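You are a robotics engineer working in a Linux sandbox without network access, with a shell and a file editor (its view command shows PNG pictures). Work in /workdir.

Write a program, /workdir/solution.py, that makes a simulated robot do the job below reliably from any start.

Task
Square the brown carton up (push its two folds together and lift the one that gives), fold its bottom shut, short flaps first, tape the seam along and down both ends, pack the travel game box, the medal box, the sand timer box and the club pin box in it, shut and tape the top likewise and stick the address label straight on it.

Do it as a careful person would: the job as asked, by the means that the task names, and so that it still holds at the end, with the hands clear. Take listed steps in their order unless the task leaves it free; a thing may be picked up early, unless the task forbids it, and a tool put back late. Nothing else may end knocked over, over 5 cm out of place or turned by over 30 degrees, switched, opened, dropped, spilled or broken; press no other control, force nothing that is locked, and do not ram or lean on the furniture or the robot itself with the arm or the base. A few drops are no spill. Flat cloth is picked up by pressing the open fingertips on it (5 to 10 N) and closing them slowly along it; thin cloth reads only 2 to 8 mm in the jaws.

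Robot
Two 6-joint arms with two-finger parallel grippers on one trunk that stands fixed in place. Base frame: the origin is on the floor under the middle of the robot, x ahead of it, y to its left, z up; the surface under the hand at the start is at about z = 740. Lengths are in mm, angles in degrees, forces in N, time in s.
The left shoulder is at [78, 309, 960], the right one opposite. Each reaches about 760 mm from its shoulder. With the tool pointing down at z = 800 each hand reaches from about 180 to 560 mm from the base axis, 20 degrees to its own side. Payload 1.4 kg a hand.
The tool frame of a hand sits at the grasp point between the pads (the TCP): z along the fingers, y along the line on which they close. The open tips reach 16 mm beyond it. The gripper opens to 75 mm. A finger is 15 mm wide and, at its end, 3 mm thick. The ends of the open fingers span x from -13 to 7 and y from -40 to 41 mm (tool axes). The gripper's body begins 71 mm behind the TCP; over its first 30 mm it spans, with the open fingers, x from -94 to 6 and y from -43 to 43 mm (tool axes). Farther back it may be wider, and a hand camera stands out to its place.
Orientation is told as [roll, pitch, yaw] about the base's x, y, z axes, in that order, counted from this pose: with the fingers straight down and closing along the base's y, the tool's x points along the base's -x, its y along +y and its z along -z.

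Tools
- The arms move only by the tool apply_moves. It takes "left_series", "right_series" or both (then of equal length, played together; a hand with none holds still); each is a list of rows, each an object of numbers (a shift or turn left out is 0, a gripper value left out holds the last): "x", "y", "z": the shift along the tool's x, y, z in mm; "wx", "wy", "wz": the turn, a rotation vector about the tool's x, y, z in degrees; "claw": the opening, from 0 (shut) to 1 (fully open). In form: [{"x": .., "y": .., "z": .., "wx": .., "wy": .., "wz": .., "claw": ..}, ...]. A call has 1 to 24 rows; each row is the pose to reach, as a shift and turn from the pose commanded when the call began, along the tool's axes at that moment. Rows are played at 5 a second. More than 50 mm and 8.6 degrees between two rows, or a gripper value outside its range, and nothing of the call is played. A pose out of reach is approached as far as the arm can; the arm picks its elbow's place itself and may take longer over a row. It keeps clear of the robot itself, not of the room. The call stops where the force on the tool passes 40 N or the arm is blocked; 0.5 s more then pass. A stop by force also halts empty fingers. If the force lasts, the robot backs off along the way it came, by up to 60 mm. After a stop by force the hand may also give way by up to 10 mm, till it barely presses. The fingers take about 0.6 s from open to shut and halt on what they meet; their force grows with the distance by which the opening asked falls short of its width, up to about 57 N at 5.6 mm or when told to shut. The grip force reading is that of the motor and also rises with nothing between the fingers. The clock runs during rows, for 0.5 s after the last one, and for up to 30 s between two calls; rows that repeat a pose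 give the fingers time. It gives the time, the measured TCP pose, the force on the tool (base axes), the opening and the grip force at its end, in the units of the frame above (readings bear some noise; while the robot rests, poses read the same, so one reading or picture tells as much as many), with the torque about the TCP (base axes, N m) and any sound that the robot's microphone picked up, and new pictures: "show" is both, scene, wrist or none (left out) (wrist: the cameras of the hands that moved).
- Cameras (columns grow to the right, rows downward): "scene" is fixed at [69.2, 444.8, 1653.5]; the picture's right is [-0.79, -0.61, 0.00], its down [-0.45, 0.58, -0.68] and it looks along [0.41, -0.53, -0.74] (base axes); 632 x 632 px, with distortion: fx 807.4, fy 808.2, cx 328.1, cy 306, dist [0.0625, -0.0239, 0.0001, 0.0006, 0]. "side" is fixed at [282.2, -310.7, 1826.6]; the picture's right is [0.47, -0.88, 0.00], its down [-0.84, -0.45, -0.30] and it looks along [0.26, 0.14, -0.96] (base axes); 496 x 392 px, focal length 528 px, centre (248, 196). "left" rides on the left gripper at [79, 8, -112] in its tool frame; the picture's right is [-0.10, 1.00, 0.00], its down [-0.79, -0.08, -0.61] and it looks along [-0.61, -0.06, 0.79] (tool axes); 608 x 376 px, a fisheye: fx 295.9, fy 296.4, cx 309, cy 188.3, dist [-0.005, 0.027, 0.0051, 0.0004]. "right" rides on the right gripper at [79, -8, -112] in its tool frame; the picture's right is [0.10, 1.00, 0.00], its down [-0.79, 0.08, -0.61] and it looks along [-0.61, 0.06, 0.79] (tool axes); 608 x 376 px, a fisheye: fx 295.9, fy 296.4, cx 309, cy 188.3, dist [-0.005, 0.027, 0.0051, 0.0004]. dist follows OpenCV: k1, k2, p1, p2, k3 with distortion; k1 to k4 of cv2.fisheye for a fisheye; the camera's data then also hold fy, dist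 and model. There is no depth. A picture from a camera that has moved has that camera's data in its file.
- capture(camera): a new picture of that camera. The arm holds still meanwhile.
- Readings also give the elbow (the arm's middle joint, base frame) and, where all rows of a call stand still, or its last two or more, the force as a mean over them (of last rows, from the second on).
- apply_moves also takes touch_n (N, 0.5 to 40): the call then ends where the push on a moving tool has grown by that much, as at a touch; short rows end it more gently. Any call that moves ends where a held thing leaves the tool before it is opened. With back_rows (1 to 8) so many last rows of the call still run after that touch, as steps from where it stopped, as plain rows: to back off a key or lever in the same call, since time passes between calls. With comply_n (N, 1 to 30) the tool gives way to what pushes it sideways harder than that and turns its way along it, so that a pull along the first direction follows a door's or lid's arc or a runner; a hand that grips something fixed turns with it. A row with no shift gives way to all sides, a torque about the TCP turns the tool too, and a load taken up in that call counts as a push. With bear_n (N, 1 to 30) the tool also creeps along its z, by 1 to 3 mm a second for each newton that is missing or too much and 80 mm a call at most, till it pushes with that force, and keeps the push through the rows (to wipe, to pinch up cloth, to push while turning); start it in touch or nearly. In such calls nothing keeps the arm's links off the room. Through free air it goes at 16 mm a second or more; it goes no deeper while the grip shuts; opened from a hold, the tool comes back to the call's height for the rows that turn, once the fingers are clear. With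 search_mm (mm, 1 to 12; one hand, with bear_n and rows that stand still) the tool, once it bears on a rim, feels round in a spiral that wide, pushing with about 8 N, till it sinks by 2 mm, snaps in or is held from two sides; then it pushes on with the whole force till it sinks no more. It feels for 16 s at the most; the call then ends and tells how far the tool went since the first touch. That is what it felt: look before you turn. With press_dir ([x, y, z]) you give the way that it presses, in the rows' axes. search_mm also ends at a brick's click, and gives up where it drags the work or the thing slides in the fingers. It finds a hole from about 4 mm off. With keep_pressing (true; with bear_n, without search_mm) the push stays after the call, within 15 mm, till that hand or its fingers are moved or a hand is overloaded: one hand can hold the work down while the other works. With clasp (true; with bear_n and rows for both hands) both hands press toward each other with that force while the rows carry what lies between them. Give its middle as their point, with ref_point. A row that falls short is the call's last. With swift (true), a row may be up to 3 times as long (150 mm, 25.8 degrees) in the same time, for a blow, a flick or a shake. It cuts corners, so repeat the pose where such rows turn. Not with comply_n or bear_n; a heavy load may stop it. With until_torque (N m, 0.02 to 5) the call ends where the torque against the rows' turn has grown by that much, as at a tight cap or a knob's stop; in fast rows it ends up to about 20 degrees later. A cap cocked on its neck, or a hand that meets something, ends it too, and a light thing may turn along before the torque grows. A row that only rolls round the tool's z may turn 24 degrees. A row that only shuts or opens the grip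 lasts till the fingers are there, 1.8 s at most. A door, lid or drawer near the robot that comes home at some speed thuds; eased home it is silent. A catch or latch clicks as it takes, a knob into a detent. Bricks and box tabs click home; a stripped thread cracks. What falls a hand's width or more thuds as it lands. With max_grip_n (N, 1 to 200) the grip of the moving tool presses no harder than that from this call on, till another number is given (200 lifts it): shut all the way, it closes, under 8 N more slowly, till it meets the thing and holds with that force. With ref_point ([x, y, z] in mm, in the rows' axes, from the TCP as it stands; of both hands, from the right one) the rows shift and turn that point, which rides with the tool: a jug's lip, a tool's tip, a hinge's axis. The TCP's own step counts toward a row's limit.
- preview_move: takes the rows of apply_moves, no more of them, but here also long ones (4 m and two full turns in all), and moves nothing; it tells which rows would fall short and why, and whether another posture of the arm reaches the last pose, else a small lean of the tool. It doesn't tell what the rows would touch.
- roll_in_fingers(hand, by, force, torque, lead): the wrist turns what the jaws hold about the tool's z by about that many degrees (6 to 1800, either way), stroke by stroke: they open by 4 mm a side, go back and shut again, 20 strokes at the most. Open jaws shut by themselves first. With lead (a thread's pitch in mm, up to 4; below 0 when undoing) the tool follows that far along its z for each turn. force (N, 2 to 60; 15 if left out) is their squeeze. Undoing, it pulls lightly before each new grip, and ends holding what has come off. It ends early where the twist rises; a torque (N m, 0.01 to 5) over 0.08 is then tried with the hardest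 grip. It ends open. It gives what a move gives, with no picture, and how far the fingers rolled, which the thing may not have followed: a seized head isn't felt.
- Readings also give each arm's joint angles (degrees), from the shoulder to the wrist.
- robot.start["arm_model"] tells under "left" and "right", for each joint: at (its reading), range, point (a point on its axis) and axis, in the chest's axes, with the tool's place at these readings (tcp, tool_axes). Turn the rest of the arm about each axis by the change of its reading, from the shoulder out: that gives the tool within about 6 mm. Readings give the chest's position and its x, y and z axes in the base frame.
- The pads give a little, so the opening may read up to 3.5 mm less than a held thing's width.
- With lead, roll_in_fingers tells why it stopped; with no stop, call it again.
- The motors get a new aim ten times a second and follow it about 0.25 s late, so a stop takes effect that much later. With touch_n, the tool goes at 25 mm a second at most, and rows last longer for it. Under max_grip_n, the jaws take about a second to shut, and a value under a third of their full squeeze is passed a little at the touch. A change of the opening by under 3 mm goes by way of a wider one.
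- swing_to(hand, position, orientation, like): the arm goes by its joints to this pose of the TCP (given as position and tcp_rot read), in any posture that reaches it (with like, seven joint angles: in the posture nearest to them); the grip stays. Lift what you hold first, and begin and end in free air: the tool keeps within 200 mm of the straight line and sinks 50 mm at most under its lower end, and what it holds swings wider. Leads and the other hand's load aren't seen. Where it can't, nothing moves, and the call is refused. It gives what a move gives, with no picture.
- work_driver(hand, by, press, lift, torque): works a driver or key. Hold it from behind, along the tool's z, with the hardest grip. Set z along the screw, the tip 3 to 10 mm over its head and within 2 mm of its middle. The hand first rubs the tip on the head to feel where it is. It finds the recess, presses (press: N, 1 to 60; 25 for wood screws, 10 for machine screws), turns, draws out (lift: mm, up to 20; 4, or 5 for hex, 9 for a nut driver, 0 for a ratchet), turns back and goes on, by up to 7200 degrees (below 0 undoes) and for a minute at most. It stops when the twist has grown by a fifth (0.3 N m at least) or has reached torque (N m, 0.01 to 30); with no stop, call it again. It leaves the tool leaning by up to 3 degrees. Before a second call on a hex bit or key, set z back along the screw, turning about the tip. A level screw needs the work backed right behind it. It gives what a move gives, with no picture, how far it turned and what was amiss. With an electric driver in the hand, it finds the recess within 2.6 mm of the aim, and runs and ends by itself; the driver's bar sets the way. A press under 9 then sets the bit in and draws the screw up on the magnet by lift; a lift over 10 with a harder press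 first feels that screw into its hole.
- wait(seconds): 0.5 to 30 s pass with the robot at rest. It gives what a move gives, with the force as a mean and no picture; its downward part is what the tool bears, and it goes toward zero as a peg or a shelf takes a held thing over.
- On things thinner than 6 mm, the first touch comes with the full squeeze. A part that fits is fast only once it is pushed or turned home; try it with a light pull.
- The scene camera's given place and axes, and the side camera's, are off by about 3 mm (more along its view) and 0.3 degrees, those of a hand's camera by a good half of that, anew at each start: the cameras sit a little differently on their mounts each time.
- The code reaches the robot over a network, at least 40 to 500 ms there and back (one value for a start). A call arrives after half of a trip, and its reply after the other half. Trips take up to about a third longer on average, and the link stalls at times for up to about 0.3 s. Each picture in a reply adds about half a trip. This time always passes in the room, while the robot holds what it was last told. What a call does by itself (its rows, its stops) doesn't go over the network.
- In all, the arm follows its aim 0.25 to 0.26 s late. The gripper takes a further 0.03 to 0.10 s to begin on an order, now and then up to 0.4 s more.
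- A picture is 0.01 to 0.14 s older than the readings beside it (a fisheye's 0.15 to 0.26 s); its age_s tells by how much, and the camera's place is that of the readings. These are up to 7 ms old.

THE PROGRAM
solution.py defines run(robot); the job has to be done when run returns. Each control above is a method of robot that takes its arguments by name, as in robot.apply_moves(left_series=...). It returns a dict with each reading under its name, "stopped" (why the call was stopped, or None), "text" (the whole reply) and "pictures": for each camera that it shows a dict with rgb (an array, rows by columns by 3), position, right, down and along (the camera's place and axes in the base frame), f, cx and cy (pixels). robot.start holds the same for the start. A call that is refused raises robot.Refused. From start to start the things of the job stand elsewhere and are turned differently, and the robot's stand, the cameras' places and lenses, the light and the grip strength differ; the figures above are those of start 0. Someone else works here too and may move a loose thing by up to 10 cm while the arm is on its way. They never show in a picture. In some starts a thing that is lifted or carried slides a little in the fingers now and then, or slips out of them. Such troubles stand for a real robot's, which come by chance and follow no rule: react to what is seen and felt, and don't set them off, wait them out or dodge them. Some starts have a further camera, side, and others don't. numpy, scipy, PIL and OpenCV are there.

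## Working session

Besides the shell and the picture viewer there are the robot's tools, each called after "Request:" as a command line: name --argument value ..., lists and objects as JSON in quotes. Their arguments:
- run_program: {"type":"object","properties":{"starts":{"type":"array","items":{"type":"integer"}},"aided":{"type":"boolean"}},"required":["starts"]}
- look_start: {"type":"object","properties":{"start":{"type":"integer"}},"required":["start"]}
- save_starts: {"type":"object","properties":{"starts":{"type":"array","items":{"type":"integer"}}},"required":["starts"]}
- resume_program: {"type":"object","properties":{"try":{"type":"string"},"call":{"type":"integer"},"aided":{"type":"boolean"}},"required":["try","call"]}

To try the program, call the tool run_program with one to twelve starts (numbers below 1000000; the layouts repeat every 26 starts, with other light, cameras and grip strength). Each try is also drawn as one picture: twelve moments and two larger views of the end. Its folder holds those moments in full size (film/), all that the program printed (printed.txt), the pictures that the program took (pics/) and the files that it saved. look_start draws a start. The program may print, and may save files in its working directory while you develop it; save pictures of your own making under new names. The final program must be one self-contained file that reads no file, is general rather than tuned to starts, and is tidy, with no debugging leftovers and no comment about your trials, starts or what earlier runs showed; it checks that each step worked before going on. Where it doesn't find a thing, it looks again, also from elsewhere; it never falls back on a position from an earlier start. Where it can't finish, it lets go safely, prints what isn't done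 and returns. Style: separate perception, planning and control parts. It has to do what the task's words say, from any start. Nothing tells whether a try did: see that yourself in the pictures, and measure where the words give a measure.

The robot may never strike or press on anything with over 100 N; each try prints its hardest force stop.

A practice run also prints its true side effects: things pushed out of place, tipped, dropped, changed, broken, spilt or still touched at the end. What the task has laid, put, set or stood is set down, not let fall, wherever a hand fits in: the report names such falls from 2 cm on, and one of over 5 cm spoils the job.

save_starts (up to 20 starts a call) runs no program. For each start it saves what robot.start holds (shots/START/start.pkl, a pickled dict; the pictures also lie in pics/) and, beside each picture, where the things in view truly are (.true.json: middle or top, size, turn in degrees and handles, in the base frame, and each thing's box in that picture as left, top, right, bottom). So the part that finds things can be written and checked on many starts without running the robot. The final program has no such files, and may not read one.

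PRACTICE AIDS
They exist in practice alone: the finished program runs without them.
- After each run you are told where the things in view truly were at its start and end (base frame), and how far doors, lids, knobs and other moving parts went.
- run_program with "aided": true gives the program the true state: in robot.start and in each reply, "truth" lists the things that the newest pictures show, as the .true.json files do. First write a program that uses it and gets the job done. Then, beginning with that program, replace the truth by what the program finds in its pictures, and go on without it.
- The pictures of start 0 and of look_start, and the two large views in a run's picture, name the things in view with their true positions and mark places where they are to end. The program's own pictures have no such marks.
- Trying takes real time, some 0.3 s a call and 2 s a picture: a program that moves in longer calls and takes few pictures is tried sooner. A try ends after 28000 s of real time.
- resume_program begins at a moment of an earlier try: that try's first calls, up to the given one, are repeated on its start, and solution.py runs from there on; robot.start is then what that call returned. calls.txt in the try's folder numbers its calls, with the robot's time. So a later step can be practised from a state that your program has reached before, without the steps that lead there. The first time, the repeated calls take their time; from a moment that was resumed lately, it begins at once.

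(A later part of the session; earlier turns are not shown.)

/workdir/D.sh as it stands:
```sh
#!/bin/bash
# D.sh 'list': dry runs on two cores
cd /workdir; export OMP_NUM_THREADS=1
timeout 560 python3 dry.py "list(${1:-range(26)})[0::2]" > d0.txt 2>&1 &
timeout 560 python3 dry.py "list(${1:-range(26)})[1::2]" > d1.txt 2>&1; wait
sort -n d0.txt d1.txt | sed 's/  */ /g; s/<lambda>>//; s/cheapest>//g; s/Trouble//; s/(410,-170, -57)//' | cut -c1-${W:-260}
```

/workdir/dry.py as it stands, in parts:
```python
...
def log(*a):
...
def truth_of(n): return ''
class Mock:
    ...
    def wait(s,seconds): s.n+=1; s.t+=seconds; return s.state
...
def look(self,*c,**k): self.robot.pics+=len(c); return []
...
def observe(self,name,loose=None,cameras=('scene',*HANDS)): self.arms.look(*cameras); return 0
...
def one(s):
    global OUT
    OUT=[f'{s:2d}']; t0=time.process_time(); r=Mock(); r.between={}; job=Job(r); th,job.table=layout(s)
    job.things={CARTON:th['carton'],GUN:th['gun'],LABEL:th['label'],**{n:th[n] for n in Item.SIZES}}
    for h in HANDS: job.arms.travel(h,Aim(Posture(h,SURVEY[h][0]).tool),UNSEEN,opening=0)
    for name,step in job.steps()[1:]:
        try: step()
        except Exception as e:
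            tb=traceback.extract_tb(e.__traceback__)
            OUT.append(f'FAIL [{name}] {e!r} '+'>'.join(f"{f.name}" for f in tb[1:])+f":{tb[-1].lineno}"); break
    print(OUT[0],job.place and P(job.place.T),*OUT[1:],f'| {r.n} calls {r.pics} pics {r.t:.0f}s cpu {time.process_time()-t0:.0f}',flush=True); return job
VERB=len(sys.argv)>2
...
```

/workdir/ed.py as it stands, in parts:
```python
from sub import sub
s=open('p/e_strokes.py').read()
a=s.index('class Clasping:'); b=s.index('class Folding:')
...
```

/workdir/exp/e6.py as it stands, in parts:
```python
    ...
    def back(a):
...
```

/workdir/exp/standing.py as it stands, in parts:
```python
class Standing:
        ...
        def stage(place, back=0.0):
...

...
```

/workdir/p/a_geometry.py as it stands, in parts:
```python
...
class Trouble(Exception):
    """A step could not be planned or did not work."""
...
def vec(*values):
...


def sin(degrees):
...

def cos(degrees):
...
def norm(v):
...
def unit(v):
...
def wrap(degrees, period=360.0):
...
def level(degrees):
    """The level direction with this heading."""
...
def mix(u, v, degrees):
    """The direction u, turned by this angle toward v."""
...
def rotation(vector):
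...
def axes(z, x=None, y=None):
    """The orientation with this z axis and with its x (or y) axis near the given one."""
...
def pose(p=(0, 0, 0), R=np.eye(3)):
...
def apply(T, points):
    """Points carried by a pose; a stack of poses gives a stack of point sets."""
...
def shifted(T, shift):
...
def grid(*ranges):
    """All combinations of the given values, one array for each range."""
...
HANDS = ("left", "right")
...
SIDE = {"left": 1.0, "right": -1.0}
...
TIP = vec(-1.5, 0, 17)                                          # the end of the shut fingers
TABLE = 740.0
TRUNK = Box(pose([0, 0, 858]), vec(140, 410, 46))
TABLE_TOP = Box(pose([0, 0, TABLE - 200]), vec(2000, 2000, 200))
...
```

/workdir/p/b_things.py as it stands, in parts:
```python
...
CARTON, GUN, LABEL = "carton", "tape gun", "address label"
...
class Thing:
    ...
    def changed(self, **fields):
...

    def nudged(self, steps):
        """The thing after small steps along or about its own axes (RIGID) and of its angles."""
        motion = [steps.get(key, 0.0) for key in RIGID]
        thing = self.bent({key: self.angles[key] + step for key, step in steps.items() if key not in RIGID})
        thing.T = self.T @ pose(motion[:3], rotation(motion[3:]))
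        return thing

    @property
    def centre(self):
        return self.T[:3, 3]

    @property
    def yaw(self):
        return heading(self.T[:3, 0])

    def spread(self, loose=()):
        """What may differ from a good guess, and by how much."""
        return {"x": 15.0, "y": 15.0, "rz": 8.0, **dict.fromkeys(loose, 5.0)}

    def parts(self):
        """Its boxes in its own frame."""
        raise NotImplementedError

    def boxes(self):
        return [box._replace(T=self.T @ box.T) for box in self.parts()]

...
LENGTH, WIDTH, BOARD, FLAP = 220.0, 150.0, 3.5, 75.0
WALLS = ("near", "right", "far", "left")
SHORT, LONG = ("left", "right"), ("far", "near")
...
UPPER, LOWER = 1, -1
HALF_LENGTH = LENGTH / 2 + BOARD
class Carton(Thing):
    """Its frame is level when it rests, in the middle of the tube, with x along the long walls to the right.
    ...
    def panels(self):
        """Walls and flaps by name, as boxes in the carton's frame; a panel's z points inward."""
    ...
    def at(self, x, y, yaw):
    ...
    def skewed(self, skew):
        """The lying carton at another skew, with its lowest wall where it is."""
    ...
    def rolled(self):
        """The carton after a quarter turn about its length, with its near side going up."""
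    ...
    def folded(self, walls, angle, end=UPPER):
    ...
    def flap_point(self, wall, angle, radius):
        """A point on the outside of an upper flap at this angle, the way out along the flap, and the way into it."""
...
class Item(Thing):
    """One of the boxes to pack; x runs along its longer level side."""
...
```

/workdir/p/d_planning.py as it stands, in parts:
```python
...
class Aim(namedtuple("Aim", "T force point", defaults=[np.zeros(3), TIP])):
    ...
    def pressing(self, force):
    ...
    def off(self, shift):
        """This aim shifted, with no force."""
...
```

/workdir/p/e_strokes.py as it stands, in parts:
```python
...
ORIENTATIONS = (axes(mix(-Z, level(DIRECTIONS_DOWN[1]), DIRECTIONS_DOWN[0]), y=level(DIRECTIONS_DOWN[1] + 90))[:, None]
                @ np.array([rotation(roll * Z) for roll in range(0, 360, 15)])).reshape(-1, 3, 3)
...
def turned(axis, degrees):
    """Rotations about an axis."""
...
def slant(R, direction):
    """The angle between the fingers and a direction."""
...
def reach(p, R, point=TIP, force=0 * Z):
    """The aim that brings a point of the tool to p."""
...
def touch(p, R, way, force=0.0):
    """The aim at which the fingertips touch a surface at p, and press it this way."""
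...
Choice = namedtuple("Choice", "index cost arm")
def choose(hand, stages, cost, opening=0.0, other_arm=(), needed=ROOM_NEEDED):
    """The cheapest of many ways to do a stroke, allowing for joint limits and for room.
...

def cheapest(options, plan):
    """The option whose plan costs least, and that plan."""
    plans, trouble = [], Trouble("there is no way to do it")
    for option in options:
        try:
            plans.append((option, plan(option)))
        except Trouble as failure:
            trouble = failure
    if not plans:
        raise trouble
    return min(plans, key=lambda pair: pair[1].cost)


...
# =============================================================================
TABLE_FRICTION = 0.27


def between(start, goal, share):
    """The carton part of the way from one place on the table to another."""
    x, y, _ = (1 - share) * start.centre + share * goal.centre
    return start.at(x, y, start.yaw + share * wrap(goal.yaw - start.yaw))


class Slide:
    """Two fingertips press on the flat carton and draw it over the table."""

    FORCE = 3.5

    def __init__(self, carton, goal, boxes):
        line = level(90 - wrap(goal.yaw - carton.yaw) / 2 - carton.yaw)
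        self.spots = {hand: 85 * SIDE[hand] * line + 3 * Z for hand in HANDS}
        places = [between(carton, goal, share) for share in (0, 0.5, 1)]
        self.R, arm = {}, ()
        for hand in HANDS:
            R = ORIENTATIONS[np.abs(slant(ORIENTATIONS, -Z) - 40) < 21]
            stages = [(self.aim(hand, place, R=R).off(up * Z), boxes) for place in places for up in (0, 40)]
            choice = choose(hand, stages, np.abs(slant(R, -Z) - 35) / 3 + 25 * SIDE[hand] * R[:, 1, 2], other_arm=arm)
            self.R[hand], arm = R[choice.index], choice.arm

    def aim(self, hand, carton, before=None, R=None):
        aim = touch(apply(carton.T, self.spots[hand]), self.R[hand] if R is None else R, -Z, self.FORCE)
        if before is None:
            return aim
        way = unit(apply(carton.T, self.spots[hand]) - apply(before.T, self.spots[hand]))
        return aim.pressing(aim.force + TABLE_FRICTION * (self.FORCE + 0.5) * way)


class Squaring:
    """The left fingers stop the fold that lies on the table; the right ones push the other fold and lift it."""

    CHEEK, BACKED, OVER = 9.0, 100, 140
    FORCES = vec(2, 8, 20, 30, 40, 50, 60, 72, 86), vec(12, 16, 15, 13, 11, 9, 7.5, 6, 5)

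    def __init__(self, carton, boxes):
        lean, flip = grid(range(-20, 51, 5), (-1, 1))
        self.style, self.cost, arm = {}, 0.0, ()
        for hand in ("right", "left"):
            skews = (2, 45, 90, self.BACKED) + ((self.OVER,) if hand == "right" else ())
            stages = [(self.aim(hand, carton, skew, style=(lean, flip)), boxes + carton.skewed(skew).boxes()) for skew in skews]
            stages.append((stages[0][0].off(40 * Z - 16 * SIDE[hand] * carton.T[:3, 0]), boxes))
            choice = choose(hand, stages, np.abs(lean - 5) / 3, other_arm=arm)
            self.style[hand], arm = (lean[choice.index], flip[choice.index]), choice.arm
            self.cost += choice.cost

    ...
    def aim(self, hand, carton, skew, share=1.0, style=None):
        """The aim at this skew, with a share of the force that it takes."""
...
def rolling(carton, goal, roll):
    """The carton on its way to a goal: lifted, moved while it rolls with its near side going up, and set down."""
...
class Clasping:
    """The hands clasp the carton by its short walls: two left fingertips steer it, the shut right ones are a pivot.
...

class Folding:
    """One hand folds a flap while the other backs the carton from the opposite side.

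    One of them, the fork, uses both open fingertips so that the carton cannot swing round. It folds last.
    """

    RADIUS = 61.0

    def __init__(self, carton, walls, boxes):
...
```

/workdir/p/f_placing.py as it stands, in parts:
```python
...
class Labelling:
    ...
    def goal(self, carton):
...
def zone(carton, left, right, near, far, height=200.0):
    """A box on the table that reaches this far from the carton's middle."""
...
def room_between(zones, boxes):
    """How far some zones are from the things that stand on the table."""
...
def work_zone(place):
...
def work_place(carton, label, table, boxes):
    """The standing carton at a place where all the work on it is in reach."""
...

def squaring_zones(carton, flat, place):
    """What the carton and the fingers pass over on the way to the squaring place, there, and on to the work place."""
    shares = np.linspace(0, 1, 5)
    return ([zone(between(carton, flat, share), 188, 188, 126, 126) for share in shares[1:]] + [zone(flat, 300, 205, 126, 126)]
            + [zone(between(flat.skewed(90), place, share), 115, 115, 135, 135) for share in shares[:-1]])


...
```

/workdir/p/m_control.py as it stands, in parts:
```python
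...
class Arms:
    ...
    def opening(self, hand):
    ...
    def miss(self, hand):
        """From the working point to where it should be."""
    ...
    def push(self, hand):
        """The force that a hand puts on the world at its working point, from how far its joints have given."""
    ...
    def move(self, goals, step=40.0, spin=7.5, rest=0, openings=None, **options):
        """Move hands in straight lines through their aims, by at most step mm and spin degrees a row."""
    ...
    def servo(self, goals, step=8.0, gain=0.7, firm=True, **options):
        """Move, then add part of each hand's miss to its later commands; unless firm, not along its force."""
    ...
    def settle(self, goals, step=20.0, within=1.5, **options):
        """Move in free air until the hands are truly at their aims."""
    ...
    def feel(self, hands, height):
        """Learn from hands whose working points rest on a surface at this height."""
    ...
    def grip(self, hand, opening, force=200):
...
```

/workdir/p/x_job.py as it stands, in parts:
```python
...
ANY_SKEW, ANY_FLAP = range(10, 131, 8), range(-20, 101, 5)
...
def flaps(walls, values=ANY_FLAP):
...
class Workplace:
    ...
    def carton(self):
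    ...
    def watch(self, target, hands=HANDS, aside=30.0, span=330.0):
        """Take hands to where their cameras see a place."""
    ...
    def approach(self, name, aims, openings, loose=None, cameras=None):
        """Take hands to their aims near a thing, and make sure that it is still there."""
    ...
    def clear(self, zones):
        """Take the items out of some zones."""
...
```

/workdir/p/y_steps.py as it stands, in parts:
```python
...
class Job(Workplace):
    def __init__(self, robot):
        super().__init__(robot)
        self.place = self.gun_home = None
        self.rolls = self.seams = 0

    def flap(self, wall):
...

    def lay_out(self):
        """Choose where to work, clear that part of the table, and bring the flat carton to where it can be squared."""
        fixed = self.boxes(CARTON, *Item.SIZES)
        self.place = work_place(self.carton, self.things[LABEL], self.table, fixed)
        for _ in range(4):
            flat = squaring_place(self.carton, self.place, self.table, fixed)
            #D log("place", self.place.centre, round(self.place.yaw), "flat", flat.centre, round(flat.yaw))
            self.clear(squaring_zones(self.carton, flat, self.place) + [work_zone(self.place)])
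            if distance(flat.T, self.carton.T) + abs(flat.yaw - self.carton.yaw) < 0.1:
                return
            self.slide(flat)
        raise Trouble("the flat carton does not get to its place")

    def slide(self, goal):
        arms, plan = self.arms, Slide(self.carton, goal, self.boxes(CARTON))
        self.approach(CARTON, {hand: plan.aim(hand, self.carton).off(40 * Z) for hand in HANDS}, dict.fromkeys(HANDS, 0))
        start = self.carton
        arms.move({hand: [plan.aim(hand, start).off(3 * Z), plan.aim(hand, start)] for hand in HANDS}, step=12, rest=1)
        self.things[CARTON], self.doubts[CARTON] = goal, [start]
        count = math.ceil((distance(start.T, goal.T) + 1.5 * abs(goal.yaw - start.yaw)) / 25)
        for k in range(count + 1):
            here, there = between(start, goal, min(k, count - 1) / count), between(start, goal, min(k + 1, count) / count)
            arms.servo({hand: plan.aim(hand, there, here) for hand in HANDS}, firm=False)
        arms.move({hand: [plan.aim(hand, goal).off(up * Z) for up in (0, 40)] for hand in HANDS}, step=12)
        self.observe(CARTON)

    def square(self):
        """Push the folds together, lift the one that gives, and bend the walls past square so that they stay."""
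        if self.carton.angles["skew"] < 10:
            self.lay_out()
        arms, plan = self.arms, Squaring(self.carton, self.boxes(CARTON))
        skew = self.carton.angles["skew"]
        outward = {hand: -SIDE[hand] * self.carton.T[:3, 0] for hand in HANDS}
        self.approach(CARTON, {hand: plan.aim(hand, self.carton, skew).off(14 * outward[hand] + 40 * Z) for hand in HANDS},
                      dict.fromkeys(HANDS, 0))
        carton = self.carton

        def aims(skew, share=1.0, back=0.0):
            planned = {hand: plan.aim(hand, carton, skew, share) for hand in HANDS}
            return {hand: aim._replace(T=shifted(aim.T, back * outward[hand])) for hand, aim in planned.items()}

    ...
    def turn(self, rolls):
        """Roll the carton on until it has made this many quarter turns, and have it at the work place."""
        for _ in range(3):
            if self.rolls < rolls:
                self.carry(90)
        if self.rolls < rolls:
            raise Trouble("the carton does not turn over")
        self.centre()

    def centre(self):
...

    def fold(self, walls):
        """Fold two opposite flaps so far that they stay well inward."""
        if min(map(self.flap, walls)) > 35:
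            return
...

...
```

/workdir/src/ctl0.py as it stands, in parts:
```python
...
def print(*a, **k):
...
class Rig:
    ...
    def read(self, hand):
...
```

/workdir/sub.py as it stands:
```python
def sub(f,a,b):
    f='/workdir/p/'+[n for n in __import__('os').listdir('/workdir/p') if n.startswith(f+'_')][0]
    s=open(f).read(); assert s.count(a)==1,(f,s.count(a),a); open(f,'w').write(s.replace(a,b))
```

View /workdir/view/a.jpg

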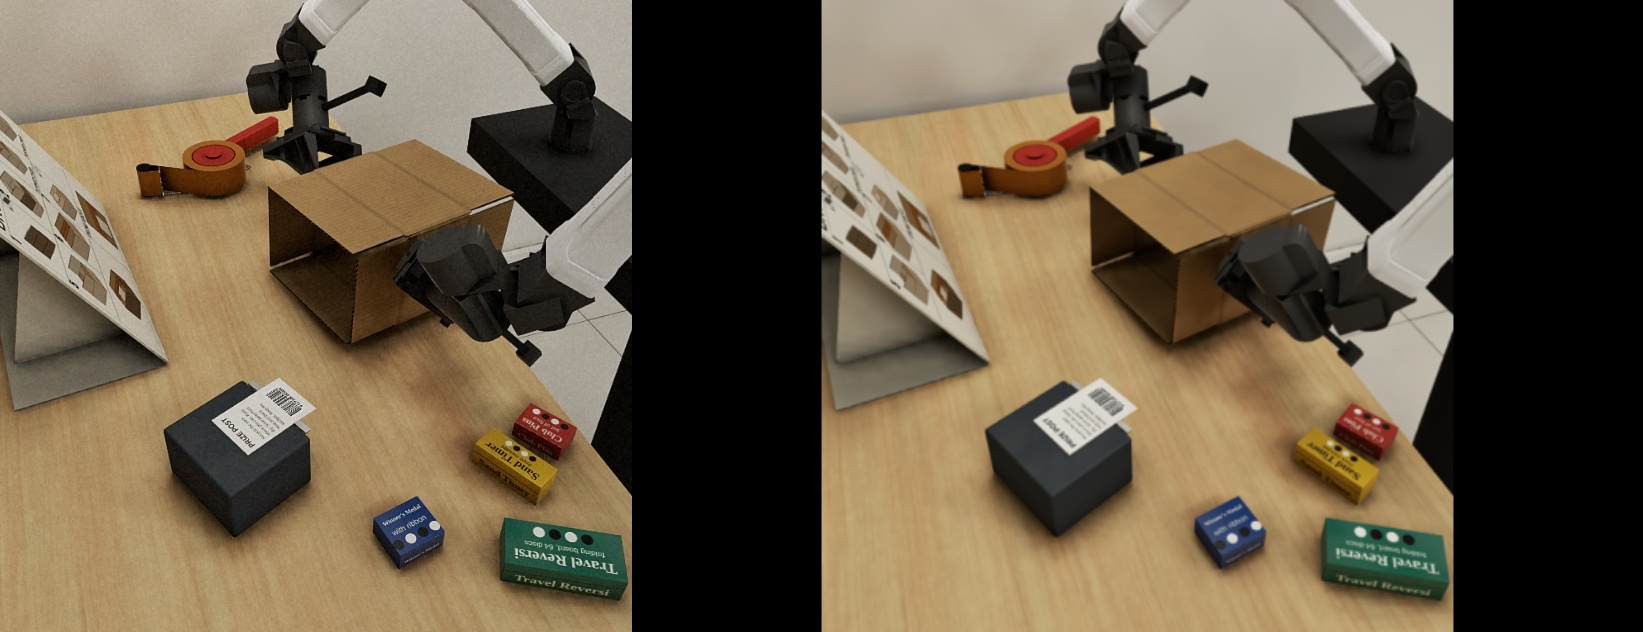

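```bash
cd /workdir; cat > t_c1.py <<'E'
from pu import *
boxes=[TRUNK,TABLE_TOP]
def clasp(carton,hand,roll,taped,lim=31):
    path=rolling(carton,carton,roll); places=[path[0],*path[1:-1:4],path[-1]]
    plan=Clasping.__new__(Clasping)
    if hand=='left':
        spin,tilt=grid(range(0,360,15),range(-30,31,10)); line=mix(Y,Z,spin); astray=np.abs(wrap(spin-90*carton.lying,180))
        R=axes(mix(X,np.cross(X,line),tilt),y=line); cost=np.abs(tilt)/6+(astray/8 if taped else np.where(astray<50,astray/4,np.inf))
    else:
        R=rotation(90*Y)@ORIENTATIONS[slant(ORIENTATIONS,-Z)<lim]; cost=slant(R,-X)/6
    st=[(plan.aim(hand,p,R=R),boxes+p.boxes()) for p in places]+[(plan.aim(hand,p,back=30,R=R),boxes) for p in (path[0],path[-1])]
    try: c=choose(hand,st,cost,72 if hand=='left' else 0); return f"{min(c.cost,99):2.0f}"
    except Trouble: return ' .'
for yaw in (-110,-100,-90,-80,-70):
    print('yaw',yaw,'   y:',list(range(-260,41,50)))
    for x in (360,410,460,510):
        row=[]
        for y in range(-260,41,50):
            c=Carton(x,y,yaw).skewed(90).at(x,y,yaw); s=c.rolled()
            row.append(clasp(c,'left',90,False)+clasp(s,'left',90,True).rjust(3)+'/'+clasp(c,'right',90,False))
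        print(x,' | '.join(row),flush=True)
E
OMP_NUM_THREADS=1 timeout 500 python3 t_c1.py; sed -n '/^def joint_angles/,/^def joint_margin/p;/^JOINT_LOW/p;/^JOINT_HIGH/p;/^ARM_BASE/p;/^TRUNK/p' p/a_geometry.py | head -50
```

```text
yaw -110    y: [-260, -210, -160, -110, -60, -10, 40]
360 12 11/ 5 | 17 12/ 3 | 14 14/ 3 | 31 14/ 3 | 40 18/ 3 |  . 29/ 3 |  .  ./ 3
410  8 17/ 4 | 13 15/ 3 |  7 23/ 3 | 13 29/ 3 |  . 32/ 3 |  . 33/ 3 |  .  ./ 3
460 10 22/ 5 | 11 26/ 3 | 27 32/ 3 |  .  ./ 3 |  .  ./ 3 |  .  ./ 2 |  .  ./ 2
510  . 33/ 4 |  . 46/ 4 |  .  ./ 3 |  .  ./ 3 |  .  ./ 3 |  .  ./ 2 |  .  ./ 2
yaw -100    y: [-260, -210, -160, -110, -60, -10, 40]
360 13  4/ 5 | 18 11/ 5 | 20 12/ 3 | 27 12/ 3 | 22 11/ 3 |  . 20/ 3 | 40 27/ 3
410 10  0/ 5 | 11  7/ 5 | 12 12/ 3 | 17 12/ 3 | 23 14/ 3 | 35 15/ 3 |  . 28/ 3
460  2  3/ 5 |  9 10/ 5 | 16 13/ 4 | 14 13/ 3 | 17 18/ 3 | 19 34/ 3 |  . 33/ 2
510  2 15/ 5 |  6 18/ 5 | 11 23/ 4 |  3 16/ 3 | 13 18/ 3 |  .  ./ 3 |  .  ./ 2
yaw -90    y: [-260, -210, -160, -110, -60, -10, 40]
360 15  4/21 | 16  5/ 5 | 16 11/ 5 | 16 11/ 3 | 20 14/ 3 | 30 15/ 3 |  . 29/ 3
410 12  2/20 | 15  7/ 5 | 16 11/ 5 | 17 11/ 3 | 20 12/ 3 | 25 11/ 3 |  . 22/ 3
460 11  0/19 | 12  1/ 5 | 13  6/ 5 | 16 11/ 4 | 17 12/ 4 | 42 18/ 3 | 33 14/ 3
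510  4  0/31 |  9  0/ 5 | 11  4/ 5 | 12 12/ 4 | 19 14/ 4 | 18 14/ 3 | 18 25/ 3
yaw -80    y: [-260, -210, -160, -110, -60, -10, 40]
360 16  5/ . | 16  5/22 | 32  7/ 5 | 58 14/ 5 |  . 15/ 3 |  . 18/ 3 |  . 24/ 3
410 13  5/ . | 16  5/ . | 16  9/ 5 | 19 10/ 5 | 22 12/ 5 | 23 15/ 4 | 27 12/ 3
460 12  3/ . | 15  4/ . | 16  4/10 | 16 11/ 5 | 16 11/ 5 | 21 12/ 4 | 29 13/ 4
510 11  0/ . | 13  2/ . | 12  4/13 | 16 11/ 5 | 20 11/ 5 | 20 12/ 4 | 15 12/ 4
yaw -70    y: [-260, -210, -160, -110, -60, -10, 40]
360  .  7/ . |  .  7/ . |  .  7/ . |  . 14/ 6 |  . 21/ 5 |  . 21/ 5 |  .  ./ 4
410 16  7/ . | 16  7/ . | 17  7/ . | 32  7/12 |  . 14/ 5 |  . 17/ 5 |  . 18/ 4
460 12  5/ . | 16  5/ . | 16  5/ . | 17  7/22 | 23 11/ 6 | 25 13/ 5 | 22 15/ 5
510 11  3/ . | 13  4/ . | 16  5/ . | 16  5/ . | 16  5/10 | 16 11/ 5 | 16 11/ 5
ARM_BASE = {hand: vec(60, 300 * side, 960) for hand, side in SIDE.items()}
JOINT_LOW, JOINT_HIGH = vec(-148, -88, 18, -88, 2, -118), vec(173, 118, 175, 88, 178, 118)
TRUNK = Box(pose([0, 0, 858]), vec(140, 410, 46))
def joint_angles(hand, T):
    """The joint angles for tool poses; NaN out of reach."""
    R, z = T[..., :3, :3], T[..., :3, 2]
    wrist = T[..., :3, 3] + R @ WRIST_IN_TOOL - ARM_BASE[hand]
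    azimuth = np.degrees(np.arctan2(wrist[..., 1], wrist[..., 0]))
    out = level(azimuth)
    aside = np.degrees(np.arcsin(np.clip((z * level(azimuth + 90)).sum(-1), -1, 1)))
    pitch = np.degrees(np.arctan2(z[..., 2], (z * out).sum(-1)))
    ahead = norm(wrist[..., :2]) - SHOULDER_OUT - WRIST_LINK * cos(pitch)
    above = wrist[..., 2] - WRIST_LINK * sin(pitch)
    cosine = (ahead ** 2 + above ** 2 - UPPER_ARM ** 2 - FOREARM ** 2) / (2 * UPPER_ARM * FOREARM)
    bend = np.degrees(np.arccos(np.where(np.abs(cosine) <= 1, cosine, np.nan)))
    upper = np.degrees(np.arctan2(above, ahead) + np.arctan2(FOREARM * sin(bend), UPPER_ARM + FOREARM * cosine))
    unrolled = mix(out, Z, pitch - 90)
    roll = np.degrees(np.arctan2((R[..., 0] * np.cross(z, unrolled)).sum(-1), (R[..., 0] * unrolled).sum(-1)))
    side = SIDE[hand]
    return np.stack([-side * azimuth, 90 - upper, bend + FOREARM_BEND, wrap(upper - bend - FOREARM_BEND - pitch),
                     90 + side * aside, -side * roll], -1)


def joint_margin(q):
```

```bash
cd /workdir; python3 - <<'E'
from sub import sub
import re
s=open('p/e_strokes.py').read()
a=s.index('class Slide:'); b=s.index('class Folding:')
new='''class Slide:
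    """Two fingertips press on the carton's top and draw it over the table."""

    def __init__(self, carton, goal, boxes):
        if carton.flat:
            line = level(90 - wrap(goal.yaw - carton.yaw) / 2 - carton.yaw)
            spot, self.force, self.above = 85 * line, 3.5, 40.0
        elif carton.lying:
            spot, self.force, self.above = -85 * X, 1.5, 35.0
        else:
            springy = min(carton.angles[wall, UPPER] for wall in LONG) < 85
            spot, self.force, self.above = vec(-80, 22, 0), 7.0 if springy else 3.0, 65.0 if springy else 35.0
        self.spots = {hand: SIDE[hand] * spot + (carton.top - carton.centre[2]) * Z for hand in HANDS}
        places = [between(carton, goal, share) for share in (0, 0.5, 1)]
        self.R, arm = {}, ()
        for hand in HANDS:
            R = ORIENTATIONS[slant(ORIENTATIONS, -Z) < 41]
            stages = [(self.aim(hand, place, R=R).off(up * Z), boxes) for place in places for up in (0, self.above)]
            cost = 25 * (slant(R, -Z) > PAD_SLANT) + np.abs(slant(R, -Z) - 20) / 3 + 15 * SIDE[hand] * R[:, 1, 2]
            choice = choose(hand, stages, cost, other_arm=arm)
            self.R[hand], arm = R[choice.index], choice.arm

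    def aim(self, hand, carton, before=None, R=None):
        aim = touch(apply(carton.T, self.spots[hand]), self.R[hand] if R is None else R, -Z, self.force)
        if before is None:
            return aim
        way = unit(apply(carton.T, self.spots[hand]) - apply(before.T, self.spots[hand]))
        return aim.pressing(aim.force + TABLE_FRICTION * (self.force + 0.5) * way)


class Dragging:
    """One hand pinches an upright flap from above and draws the standing carton over the table."""

    OPENING, BITE, ABOVE = 44.0, 24.0, 46.0

    def __init__(self, carton, goal, walls, boxes, hands=HANDS, other_arm=()):
        options = grid(range(-50, 51, 10), (-1, 1), (-30, 0, 30))
        places = [between(carton, goal, share) for share in (0, 0.5, 1)]

        def plan(option):
            hand, self.wall = option
            stages = [(self.aim(place, up, options), boxes + [box for name, box in zip(place.panels(), place.boxes()) if name != (self.wall, UPPER)])
                      for place in places for up in (0, self.ABOVE)]
            cost = np.abs(options[0]) / 6 + np.abs(options[2]) / 10 + 10 * (self.wall in SHORT)
            return choose(hand, stages, cost, self.OPENING, other_arm)

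        (self.hand, self.wall), choice = cheapest(itertools.product(hands, walls), plan)
        self.style, self.arm = [option[choice.index] for option in options], choice.arm

    def aim(self, carton, up=0.0, style=None):
        lean, flip, aside = style or self.style
        p, out, inward = carton.flap_point(self.wall, carton.angles[self.wall, UPPER], FLAP - self.BITE)
        R = turned(inward, lean) @ axes(-out, y=np.multiply.outer(flip, inward))
        return reach(p + BOARD / 2 * inward + up * Z + np.multiply.outer(aside, np.cross(out, inward)), R)


class Squaring:
    """The left fingers stop the fold that lies on the table; the right ones push the other fold and lift it.

    The flat carton gives only to a push right on the folds' lines, so the push begins with the fingertips' corners.
    """

    OPEN, BACKED, OVER = 40, 100, 140
    FORCES = vec(2, 7, 20, 30, 40, 50, 60, 72, 86), vec(12, 16, 16, 13, 11, 9, 7.5, 6, 5)

    def __init__(self, carton, boxes):
        lean, flip = grid(range(-20, 51, 5), (-1, 1))
        self.style, self.cost, arm = {}, 0.0, ()
        for hand in ("right", "left"):
            skews = (2, 45, 90, self.BACKED) + ((self.OVER,) if hand == "right" else ())
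            stages = [(self.aim(hand, carton, skew, style=(lean, flip)), boxes + carton.skewed(skew).boxes()) for skew in skews]
            stages.append((stages[0][0].off(40 * Z - 16 * SIDE[hand] * carton.T[:3, 0]), boxes))
            choice = choose(hand, stages, np.abs(lean) / 2, other_arm=arm)
            self.style[hand], arm = (lean[choice.index], flip[choice.index]), choice.arm
            self.cost += choice.cost

    @staticmethod
    def folds(carton, skew):
        """The inner corners of the left fold and of the right one."""
        corner = vec(LENGTH / 2 + WIDTH / 2 * cos(skew), 0, WIDTH / 2 * sin(skew))
        return apply(carton.skewed(skew).T, [-corner, corner])

    def aim(self, hand, carton, skew, share=1.0, style=None):
        """The aim at this skew, with a share of the force that it takes."""
        lean, flip = style or self.style[hand]
        along, (low, high) = carton.T[:3, 0], self.folds(carton, skew)
        way = unit(low - high)
        force = share * np.interp(skew, *self.FORCES) * way
        tilt = np.interp(skew, (40, 80), (33, 48)) if hand == "left" else np.interp(skew, (12, 40, 90), (25, 0, -25))
        R = turned(along, lean) @ axes(mix(-Z, SIDE[hand] * along, tilt), y=np.multiply.outer(flip, along))
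        if hand == "left":
            foot = touch(low - 4 * along - BOARD * Z, R, -Z)
            return foot.pressing(-force * [1, 1, 0] * (skew <= 90) - 3 * Z)
        onto_cheek = np.interp(skew, (20, 45), (0, 1))
        point = TIP - 1.5 * X - 7 * onto_cheek * Z - (3 + 2 * onto_cheek) * np.multiply.outer(flip, Y)
        if skew > 90:
            return reach(high + along + 3 * Z, R, point, share * (-0.7 * along - np.interp(skew, (100, 115), (4.5, 3)) * Z))
        return reach(high - (BOARD * onto_cheek - 3) * way, R, point, force + share * np.interp(skew, (2, 7, 20, 30), (0, 0.5, 0.5, -1)) * Z)


def rolling(carton, goal):
    """The carton on its way to a goal: lifted, moved while it rolls with its near side going up, and set down."""
    places, lift = [], 20.0
    for share in np.linspace(0, 1, 13):
        T = between(carton, goal, share).T @ pose(R=rotation(-90 * share * X))
        lowest = min(box.T[2, 3] - np.abs(box.T[2, :3]) @ box.half for box in carton.changed(T=T).boxes())
        places.append(carton.changed(T=shifted(T, (TABLE + lift - lowest) * Z)))
    return [carton, *places, carton.changed(T=shifted(places[-1].T, -lift * Z))]


class Clasping:
    """The hands clasp the carton by its short walls: two left fingertips steer it, the shut right ones are a pivot.

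    Unless tape keeps the carton square, the left fingertips lie along the wall's width, which does.
    """

    FORCE = 6.0

    def __init__(self, carton, goal, boxes, taped=False):
        path = rolling(carton, goal)
        places = [path[0], *path[1:-1:4], path[-1]]
        self.opening = {"left": 62.0 if taped else 72.0, "right": 0.0}
        self.R, self.cost, arm = {}, 0.0, ()
        for hand in ("right", "left"):
            if hand == "left":
                spin, tilt = grid(range(0, 360, 15), range(-30, 31, 10))
                line, astray = mix(Y, Z, spin), np.abs(wrap(spin - 90 * carton.lying, 180))
                R = axes(mix(X, np.cross(X, line), tilt), y=line)
                cost = np.abs(tilt) / 6 + (astray / 8 if taped else np.where(astray < 50, astray / 4, np.inf))
            else:
                R = rotation(90 * Y) @ ORIENTATIONS[slant(ORIENTATIONS, -Z) < PAD_SLANT]
                cost = slant(R, -X) / 4
            stages = [(self.aim(hand, place, R=R), boxes + place.boxes()) for place in places]
            stages += [(self.aim(hand, place, back=30, R=R), boxes) for place in (path[0], path[-1])]
            choice = choose(hand, stages, cost, self.opening[hand], arm)
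            self.R[hand], arm = R[choice.index], choice.arm
            self.cost += choice.cost

    def aim(self, hand, carton, share=0.0, back=0.0, lifted=False, R=None):
        frame = carton.T[:3, :3] if hand == "left" else rotation(carton.yaw * Z)
        way = SIDE[hand] * carton.T[:3, 0]
        aim = touch(carton.centre - (HALF_LENGTH + back) * way, frame @ (self.R[hand] if R is None else R), way)
        return aim.pressing(share * self.FORCE * way + 0.5 * Z * lifted)


'''
s=s[:a]+new+s[b:]
s=s.replace('TABLE_FRICTION = 0.27\n','TABLE_FRICTION = 0.27\nPAD_SLANT = 31.0                                                # at a greater slant, a fingertip touches with its slippery side\n')
s=s.replace('''def between(start, goal, share):''','''def apart(one, other):
    """How far a thing's rim is from where it is at another place."""
    return norm((one.centre - other.centre)[:2]) + 2.5 * abs(wrap(one.yaw - other.yaw))


def between(start, goal, share):''')
open('p/e_strokes.py','w').write(s)

sub('b','''    @property
    def lid(self):''','''    @property
    def flat(self):
        return self.lying and self.angles["skew"] < 10

    @property
    def top(self):
        """The height of the lying carton, or of the standing one when it is shut."""
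        return self.centre[2] + WIDTH / 2 * sin(self.angles["skew"]) + BOARD if self.lying else self.lid

    @property
    def lid(self):''')

s=open('p/f_placing.py').read()
a=s.index('def squaring_zones')
s=s[:a]+'''def turning_place(place, table, boxes):
    """The standing carton close to the work place, where the hands can roll it in any of its ways."""
    dx, dy, yaw = grid(range(0, 61, 15), range(-45, 46, 15), (-85, -90, -95))

    def plan(i):
        spot = place.at(place.centre[0] + dx[i], place.centre[1] + dy[i], yaw[i])
        if room_between([turning_zone(spot)], boxes) < 5:
            raise Trouble("there is no room to turn the carton")
        shut = spot.folded(WALLS, 90)
        plans = [Clasping(stage, spot, boxes, taped=True) for stage in (shut, shut.rolled())] + [Clasping(spot.rolled(), spot, boxes)]
        Slide(place.folded(WALLS, 90), spot, boxes)
        return Choice(spot, max(clasping.cost for clasping in plans) + effort[i] / 5, ())

    effort = np.hypot(dx, dy) + 2 * np.abs(yaw + 90)
    return cheapest(np.argsort(effort), plan, enough=4)[1].index


def turning_zone(spot):
    return zone(spot, 135, 135, 130, 130)


def squaring_zones(carton, flat, spot):
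    """What the carton and the fingers pass over on the way to the squaring place, there, and on to the turning place."""
    shares = np.linspace(0, 1, 5)
    return ([zone(between(carton, flat, share), 188, 188, 126, 126) for share in shares[1:]] + [zone(flat, 300, 205, 126, 126)]
            + [zone(between(flat.skewed(90), spot, share), 115, 115, 135, 135) for share in shares])


def squaring_place(carton, spot, table, boxes):
    """The flat carton where it can be squared up: where it lies, if that will do, or else as near as may be."""
    dx, dy, yaw = grid(range(-140, 61, 20), range(-120, 161, 20), (carton.yaw, -100, -94, -88, -82))
    effort = np.hypot(dx, dy) + 2 * np.abs(wrap(yaw - carton.yaw))
    effort[effort < 30] *= 20
    for i in np.argsort(effort):
        flat = carton.at(carton.centre[0] + dx[i], carton.centre[1] + dy[i], yaw[i])
        if not -104 < flat.yaw < -72 or Squaring.folds(flat, 2)[:, 0].min() < table.edge + 70:
            continue
        if room_between(squaring_zones(carton, flat, spot)[4 * (effort[i] == 0):], boxes) < 4:
            continue
        try:
            if Clasping(flat.skewed(90), spot, boxes).cost + Squaring(flat, boxes).cost < (50 if effort[i] else 75):
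                return flat
        except Trouble:
            continue
    raise Trouble("there is no room to square the carton")


'''
open('p/f_placing.py','w').write(s)
sub('e','''def cheapest(options, plan):
    """The option whose plan costs least, and that plan."""
    plans, trouble = [], Trouble("there is no way to do it")
    for option in options:
        try:
            plans.append((option, plan(option)))
        except Trouble as failure:
            trouble = failure
''','''def cheapest(options, plan, enough=None):
    """The option whose plan costs least, and that plan. The search may end once there are enough plans."""
    plans, trouble = [], Trouble("there is no way to do it")
    for option in options:
        try:
            plans.append((option, plan(option)))
        except Trouble as failure:
            trouble = failure
        if len(plans) == enough:
            break
''')

s=open('p/y_steps.py').read()
a=s.index('    def lay_out(self):'); b=s.index('    def fold(self, walls):')
new='''    def lay_out(self):
        """Choose where to work, clear that part of the table, and bring the flat carton to where it can be squared."""
        fixed = self.boxes(CARTON, *Item.SIZES)
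        if self.place is None:
            place = work_place(self.carton, self.things[LABEL], self.table, fixed)
            self.place, self.spot = place, turning_place(place, self.table, fixed)
        for _ in range(4):
            flat = squaring_place(self.carton, self.spot, self.table, fixed)
            #D log("place", *[(c.centre[:2], round(c.yaw)) for c in (self.place, self.spot, flat)])
            self.clear(squaring_zones(self.carton, flat, self.spot) + [work_zone(self.place)])
            if apart(flat, self.carton) < 0.1:
                return
            self.slide(flat)
        raise Trouble("the flat carton does not get to its place")

    def slide(self, goal):
        """Draw the carton to a place with two fingertips on its top."""
        arms, plan = self.arms, Slide(self.carton, goal, self.boxes(CARTON))
        self.approach(CARTON, {hand: plan.aim(hand, self.carton).off(plan.above * Z) for hand in HANDS}, dict.fromkeys(HANDS, 0))
        start, end = self.carton, between(self.carton, goal, 1)
        arms.move({hand: [plan.aim(hand, start).off(3 * Z), plan.aim(hand, start)] for hand in HANDS}, step=12, rest=1)
        self.things[CARTON], self.doubts[CARTON] = end, [start, between(start, end, 0.7)]
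        count = math.ceil(apart(start, end) / 40)
        for k in range(count + 1):
            here, there = between(start, end, min(k, count - 1) / count), between(start, end, min(k + 1, count) / count)
            arms.servo({hand: plan.aim(hand, there, here) for hand in HANDS}, 10, firm=False)
        arms.move({hand: [plan.aim(hand, end).off(up * Z) for up in (0, plan.above)] for hand in HANDS}, step=15)
        self.observe(CARTON)

    def drag(self, goal, walls):
        """Draw the standing carton to a place by one of these walls' flaps."""
        arms, plan = self.arms, Dragging(self.carton, goal, walls, self.boxes(CARTON))
        hand = plan.hand
        self.approach(CARTON, {hand: plan.aim(self.carton, plan.ABOVE)}, {hand: plan.OPENING}, cameras=HANDS)
        start, end = self.carton, between(self.carton, goal, 1)
        arms.settle({hand: plan.aim(start, plan.ABOVE - 10)}, within=3)
        arms.move({hand: plan.aim(start)}, step=15)
        arms.grip(hand, 0, 25)
        self.things[CARTON], self.doubts[CARTON] = end, [start]
        arms.move({hand: [plan.aim(between(start, end, share), 2) for share in (0, 0.25, 0.5, 0.75, 1)]}, step=12, spin=4)
        arms.servo({hand: plan.aim(end)})
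        arms.grip(hand, plan.OPENING)
        arms.move({hand: plan.aim(end, plan.ABOVE)}, step=20)
        self.observe(CARTON, {} if self.seams else {"skew": range(74, 107, 8)})

    def bring(self, goal, within=40.0):
        """Have the squared carton at a place."""
        for _ in range(3):
            if apart(self.carton, goal) < within:
                return
            self.clear([work_zone(goal)])
            upright = [wall for wall in WALLS if not self.carton.lying and abs(self.flap(wall)) < 15]
            if upright:
                self.drag(goal, upright)
            else:
                self.slide(goal)
        raise Trouble("the carton does not get to its place")

    def square(self):
        """Push the folds together, lift the one that gives, and bend the walls past square so that they stay."""
        if self.carton.flat:
            self.lay_out()
        arms, plan = self.arms, Squaring(self.carton, self.boxes(CARTON))
        skew = self.carton.angles["skew"]
        outward = {hand: -SIDE[hand] * self.carton.T[:3, 0] for hand in HANDS}
        self.approach(CARTON, {hand: plan.aim(hand, self.carton, skew).off(14 * outward[hand] + 40 * Z) for hand in HANDS},
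                      dict.fromkeys(HANDS, 0))
        carton = self.carton

        def aims(skew, share=1.0, back=(0.0, 0.0), up=0.0):
            shifts = {"left": back[0] * outward["left"], "right": back[1] * outward["right"] + up * Z}
            planned = {hand: plan.aim(hand, carton, skew, share) for hand in HANDS}
            return {hand: aim._replace(T=shifted(aim.T, shifts[hand])) for hand, aim in planned.items()}

        def through(stages, **options):
            arms.move({hand: [stage[hand] for stage in stages] for hand in HANDS}, **options)

        beside = aims(skew, 0, (10, 16))
        arms.settle({hand: aim.off(8 * Z) for hand, aim in beside.items()}, within=2.5)
        if carton.flat:
            arms.move({hand: touch(apply(aim.T, TIP) * [1, 1, 0] + TABLE * Z, aim.T[:3, :3], -Z, 3) for hand, aim in beside.items()},
                      step=6, rest=2)
            #D log("   rise", [round(arms.point(hand)[2] - TABLE, 1) for hand in HANDS], plan.style)
            arms.feel(HANDS, TABLE)
        through([{hand: aim.off(3 * Z) for hand, aim in stage.items()} for stage in (beside, aims(skew, 0, (0, 16)))], step=6)
        self.doubts[CARTON] = [carton.skewed(60)]
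        first = [skew] + [angle for angle in plan.FORCES[0] if skew + 2 < angle <= plan.OPEN]
        for up, share in ((0, 1.0), (-2, 1.1), (1.5, 1.2)):
            arms.move(aims(skew, 0, (0, 16), up), step=8)
            arms.settle({"right": aims(skew, 0, (0, 16), up)["right"]}, within=1)
            through([aims(skew, 0, (0, -9), up)], step=6, rest=1)
            through([aims(angle, share, up=up) for angle in first[:2]], step=6, rest=3)
            through([aims(angle, share, up=up) for angle in first[1:] or first], step=8)
            #D log("   square", up, *[(arms.miss(h), arms.push(h)) for h in HANDS])
            if arms.miss("right") @ outward["left"] < 10:
                break
            through([aims(angle, 0.5, up=up) for angle in first[::-1]], step=10)
        else:
            raise Trouble("the carton does not open")
        through([aims(angle) for angle in (*plan.FORCES[0], plan.BACKED) if angle > first[-1]], step=9)
        #D log("   backed", *[(arms.miss(h), arms.push(h)) for h in HANDS])
        arms.move({"left": [arms.aim["left"].off(0 * Z), arms.aim["left"].off(70 * outward["left"] + 60 * Z)]}, step=20)
        arms.move({"right": [aims(angle)["right"] for angle in range(plan.BACKED + 5, plan.OVER + 1, 5)]}, step=14)
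        #D log("   over", arms.miss("right"), arms.push("right"))
        arms.wait(40)
        arms.move({"right": [aims(angle, 0.5)["right"] for angle in range(plan.OVER, 90, -5)]}, step=14)
        arms.move({"right": [arms.aim["right"].off(shift) for shift in (12 * outward["right"] + 2 * Z, 30 * outward["right"] + 35 * Z)]}, step=8)
        self.things[CARTON], self.doubts[CARTON] = carton.skewed(88), [carton]
        self.watch(self.carton.centre)
        self.observe(CARTON, {"skew": ANY_SKEW})
        if self.carton.angles["skew"] < 80:
            raise Trouble("the carton does not stay square")

    def roll(self):
        """Clasp the carton, give it a quarter turn, and set it down at the turning place."""
        def planned():
            return Clasping(self.carton, self.spot, self.boxes(CARTON), taped=self.seams > 0)

        try:
            plan = planned()
        except Trouble:
            self.bring(self.spot, within=25)
            plan = planned()
        arms = self.arms
        self.approach(CARTON, {hand: plan.aim(hand, self.carton, back=30) for hand in HANDS}, plan.opening)
        start, path = self.carton, rolling(self.carton, self.spot)
        arms.settle({hand: plan.aim(hand, start, back=8) for hand in HANDS}, within=2.5)
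        arms.move({hand: [plan.aim(hand, start, back=-2), plan.aim(hand, start, 1)] for hand in HANDS}, step=5)
        #D log("   clasp", [plan.R[h].T.ravel() for h in HANDS], *[(arms.miss(h), arms.push(h)) for h in HANDS])
        end = between(start.rolled(), self.spot, 1)
        self.things[CARTON], self.doubts[CARTON] = end, [start, between(start, end, 1)]
        for first, last in ((1, 2), (2, 5), (5, 8), (8, 11), (11, 14)):
            arms.servo({hand: [plan.aim(hand, place, 1, lifted=True) for place in path[first:last]] for hand in HANDS}, 15, 0.5, firm=False)
            #D if last in (2, 8, 14): arms.look("scene"); log("   roll", last, *[arms.miss(h) for h in HANDS], path[last - 1].centre, truth_of(CARTON))
        low = path[-1].changed(T=shifted(path[-1].T, 2 * Z))
        arms.move({hand: [plan.aim(hand, low, 1), plan.aim(hand, low, back=4), plan.aim(hand, low, back=30)] for hand in HANDS}, step=10)
        self.observe(CARTON, {} if self.seams else {"skew": range(58, 125, 8)})
        self.rolls += self.carton.lying != start.lying

    def turn(self, rolls):
        """Roll the carton on until it has made this many quarter turns, and have it at the work place."""
        for _ in range(3):
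            if self.rolls < rolls:
                self.roll()
        if self.rolls < rolls:
            raise Trouble("the carton does not turn over")
        self.bring(self.place, within=20)

'''
s=s[:a]+new+s[b:]
s=s.replace('self.centre()','self.bring(self.place)').replace('self.place = self.gun_home = None','self.place = self.spot = self.gun_home = None        # where the carton is worked on, and where it is turned')
open('p/y_steps.py','w').write(s)
E
sed -i "s/job.place and P(job.place.T),/job.place and P(job.place.T)+P(job.spot.T),/" dry.py
cat >> dry_patch.py <<'E'
_drag=Job.drag
def drag(self,goal,walls): OUT.append('D'); _drag(self,goal,walls)
Job.drag=drag
E
OMP_NUM_THREADS=1 timeout 300 python3 dry.py '[1]' 2>&1 | cut -c1-300 | tail; W=300 ./D.sh '[12,6,4,0,3,11]'
```

```text
 1 (410,-170, -57)(410,-170, -90) D taR taR S(410,-170, -57)(410,-170, -90) D trL trR meL meR saL saR clR taR taR | 517 calls 179 pics 1133s cpu 16
 0 (440,-170, -57)(440,-170, -95) clL S(533,-298, -92)(513,-278, -88) D taR taR FAIL [tape the bottom] ("a pose is out of the left arm's reach") tape>lay_tape>move>play>play>commands:79 | 211 calls 68 pics 499s cpu 6
 3 (410,-170, -90) trL meL S(454,-189, -91)(394,-229, -91) D taR taR S(410,-170, -57)(410,-170, -90) FAIL [turn it over] ('the left hand has no room or no reach') turn>roll>planned>__init__>choose:65 | 250 calls 87 pics 575s cpu 7
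 4 (410,-170, -90) trL meL saL clL S(495,-218, -9)(395,-218, -82) D taR taR S(410,-170, -57)(410,-170, -90) D trL trR meL meR saL saR clL clR taR taR | 588 calls 205 pics 1264s cpu 18
 6 (410,-170, -90) trL meL D taR taR S(410,-170, -57)(410,-170, -90) D trL trR meL meR saL saR clL clR taR taR | 556 calls 191 pics 1220s cpu 17
11 (410,-170, -90) trL S(485,-210, -90)(465,-190, -88) D taR taR S(410,-170, -57)(410,-170, -90) D trL trR meR meR saL saR clL clR taR taR | 550 calls 193 pics 1204s cpu 16
12 (410,-170, -90) trL clR S(440,-278, -75)(420,-278, -82) D taR S(410,-170, -57)(410,-170, -90) FAIL [turn it over] ('the left hand has no room or no reach') turn>roll>planned>__init__>choose:65 | 240 calls 83 pics 561s cpu 6
```

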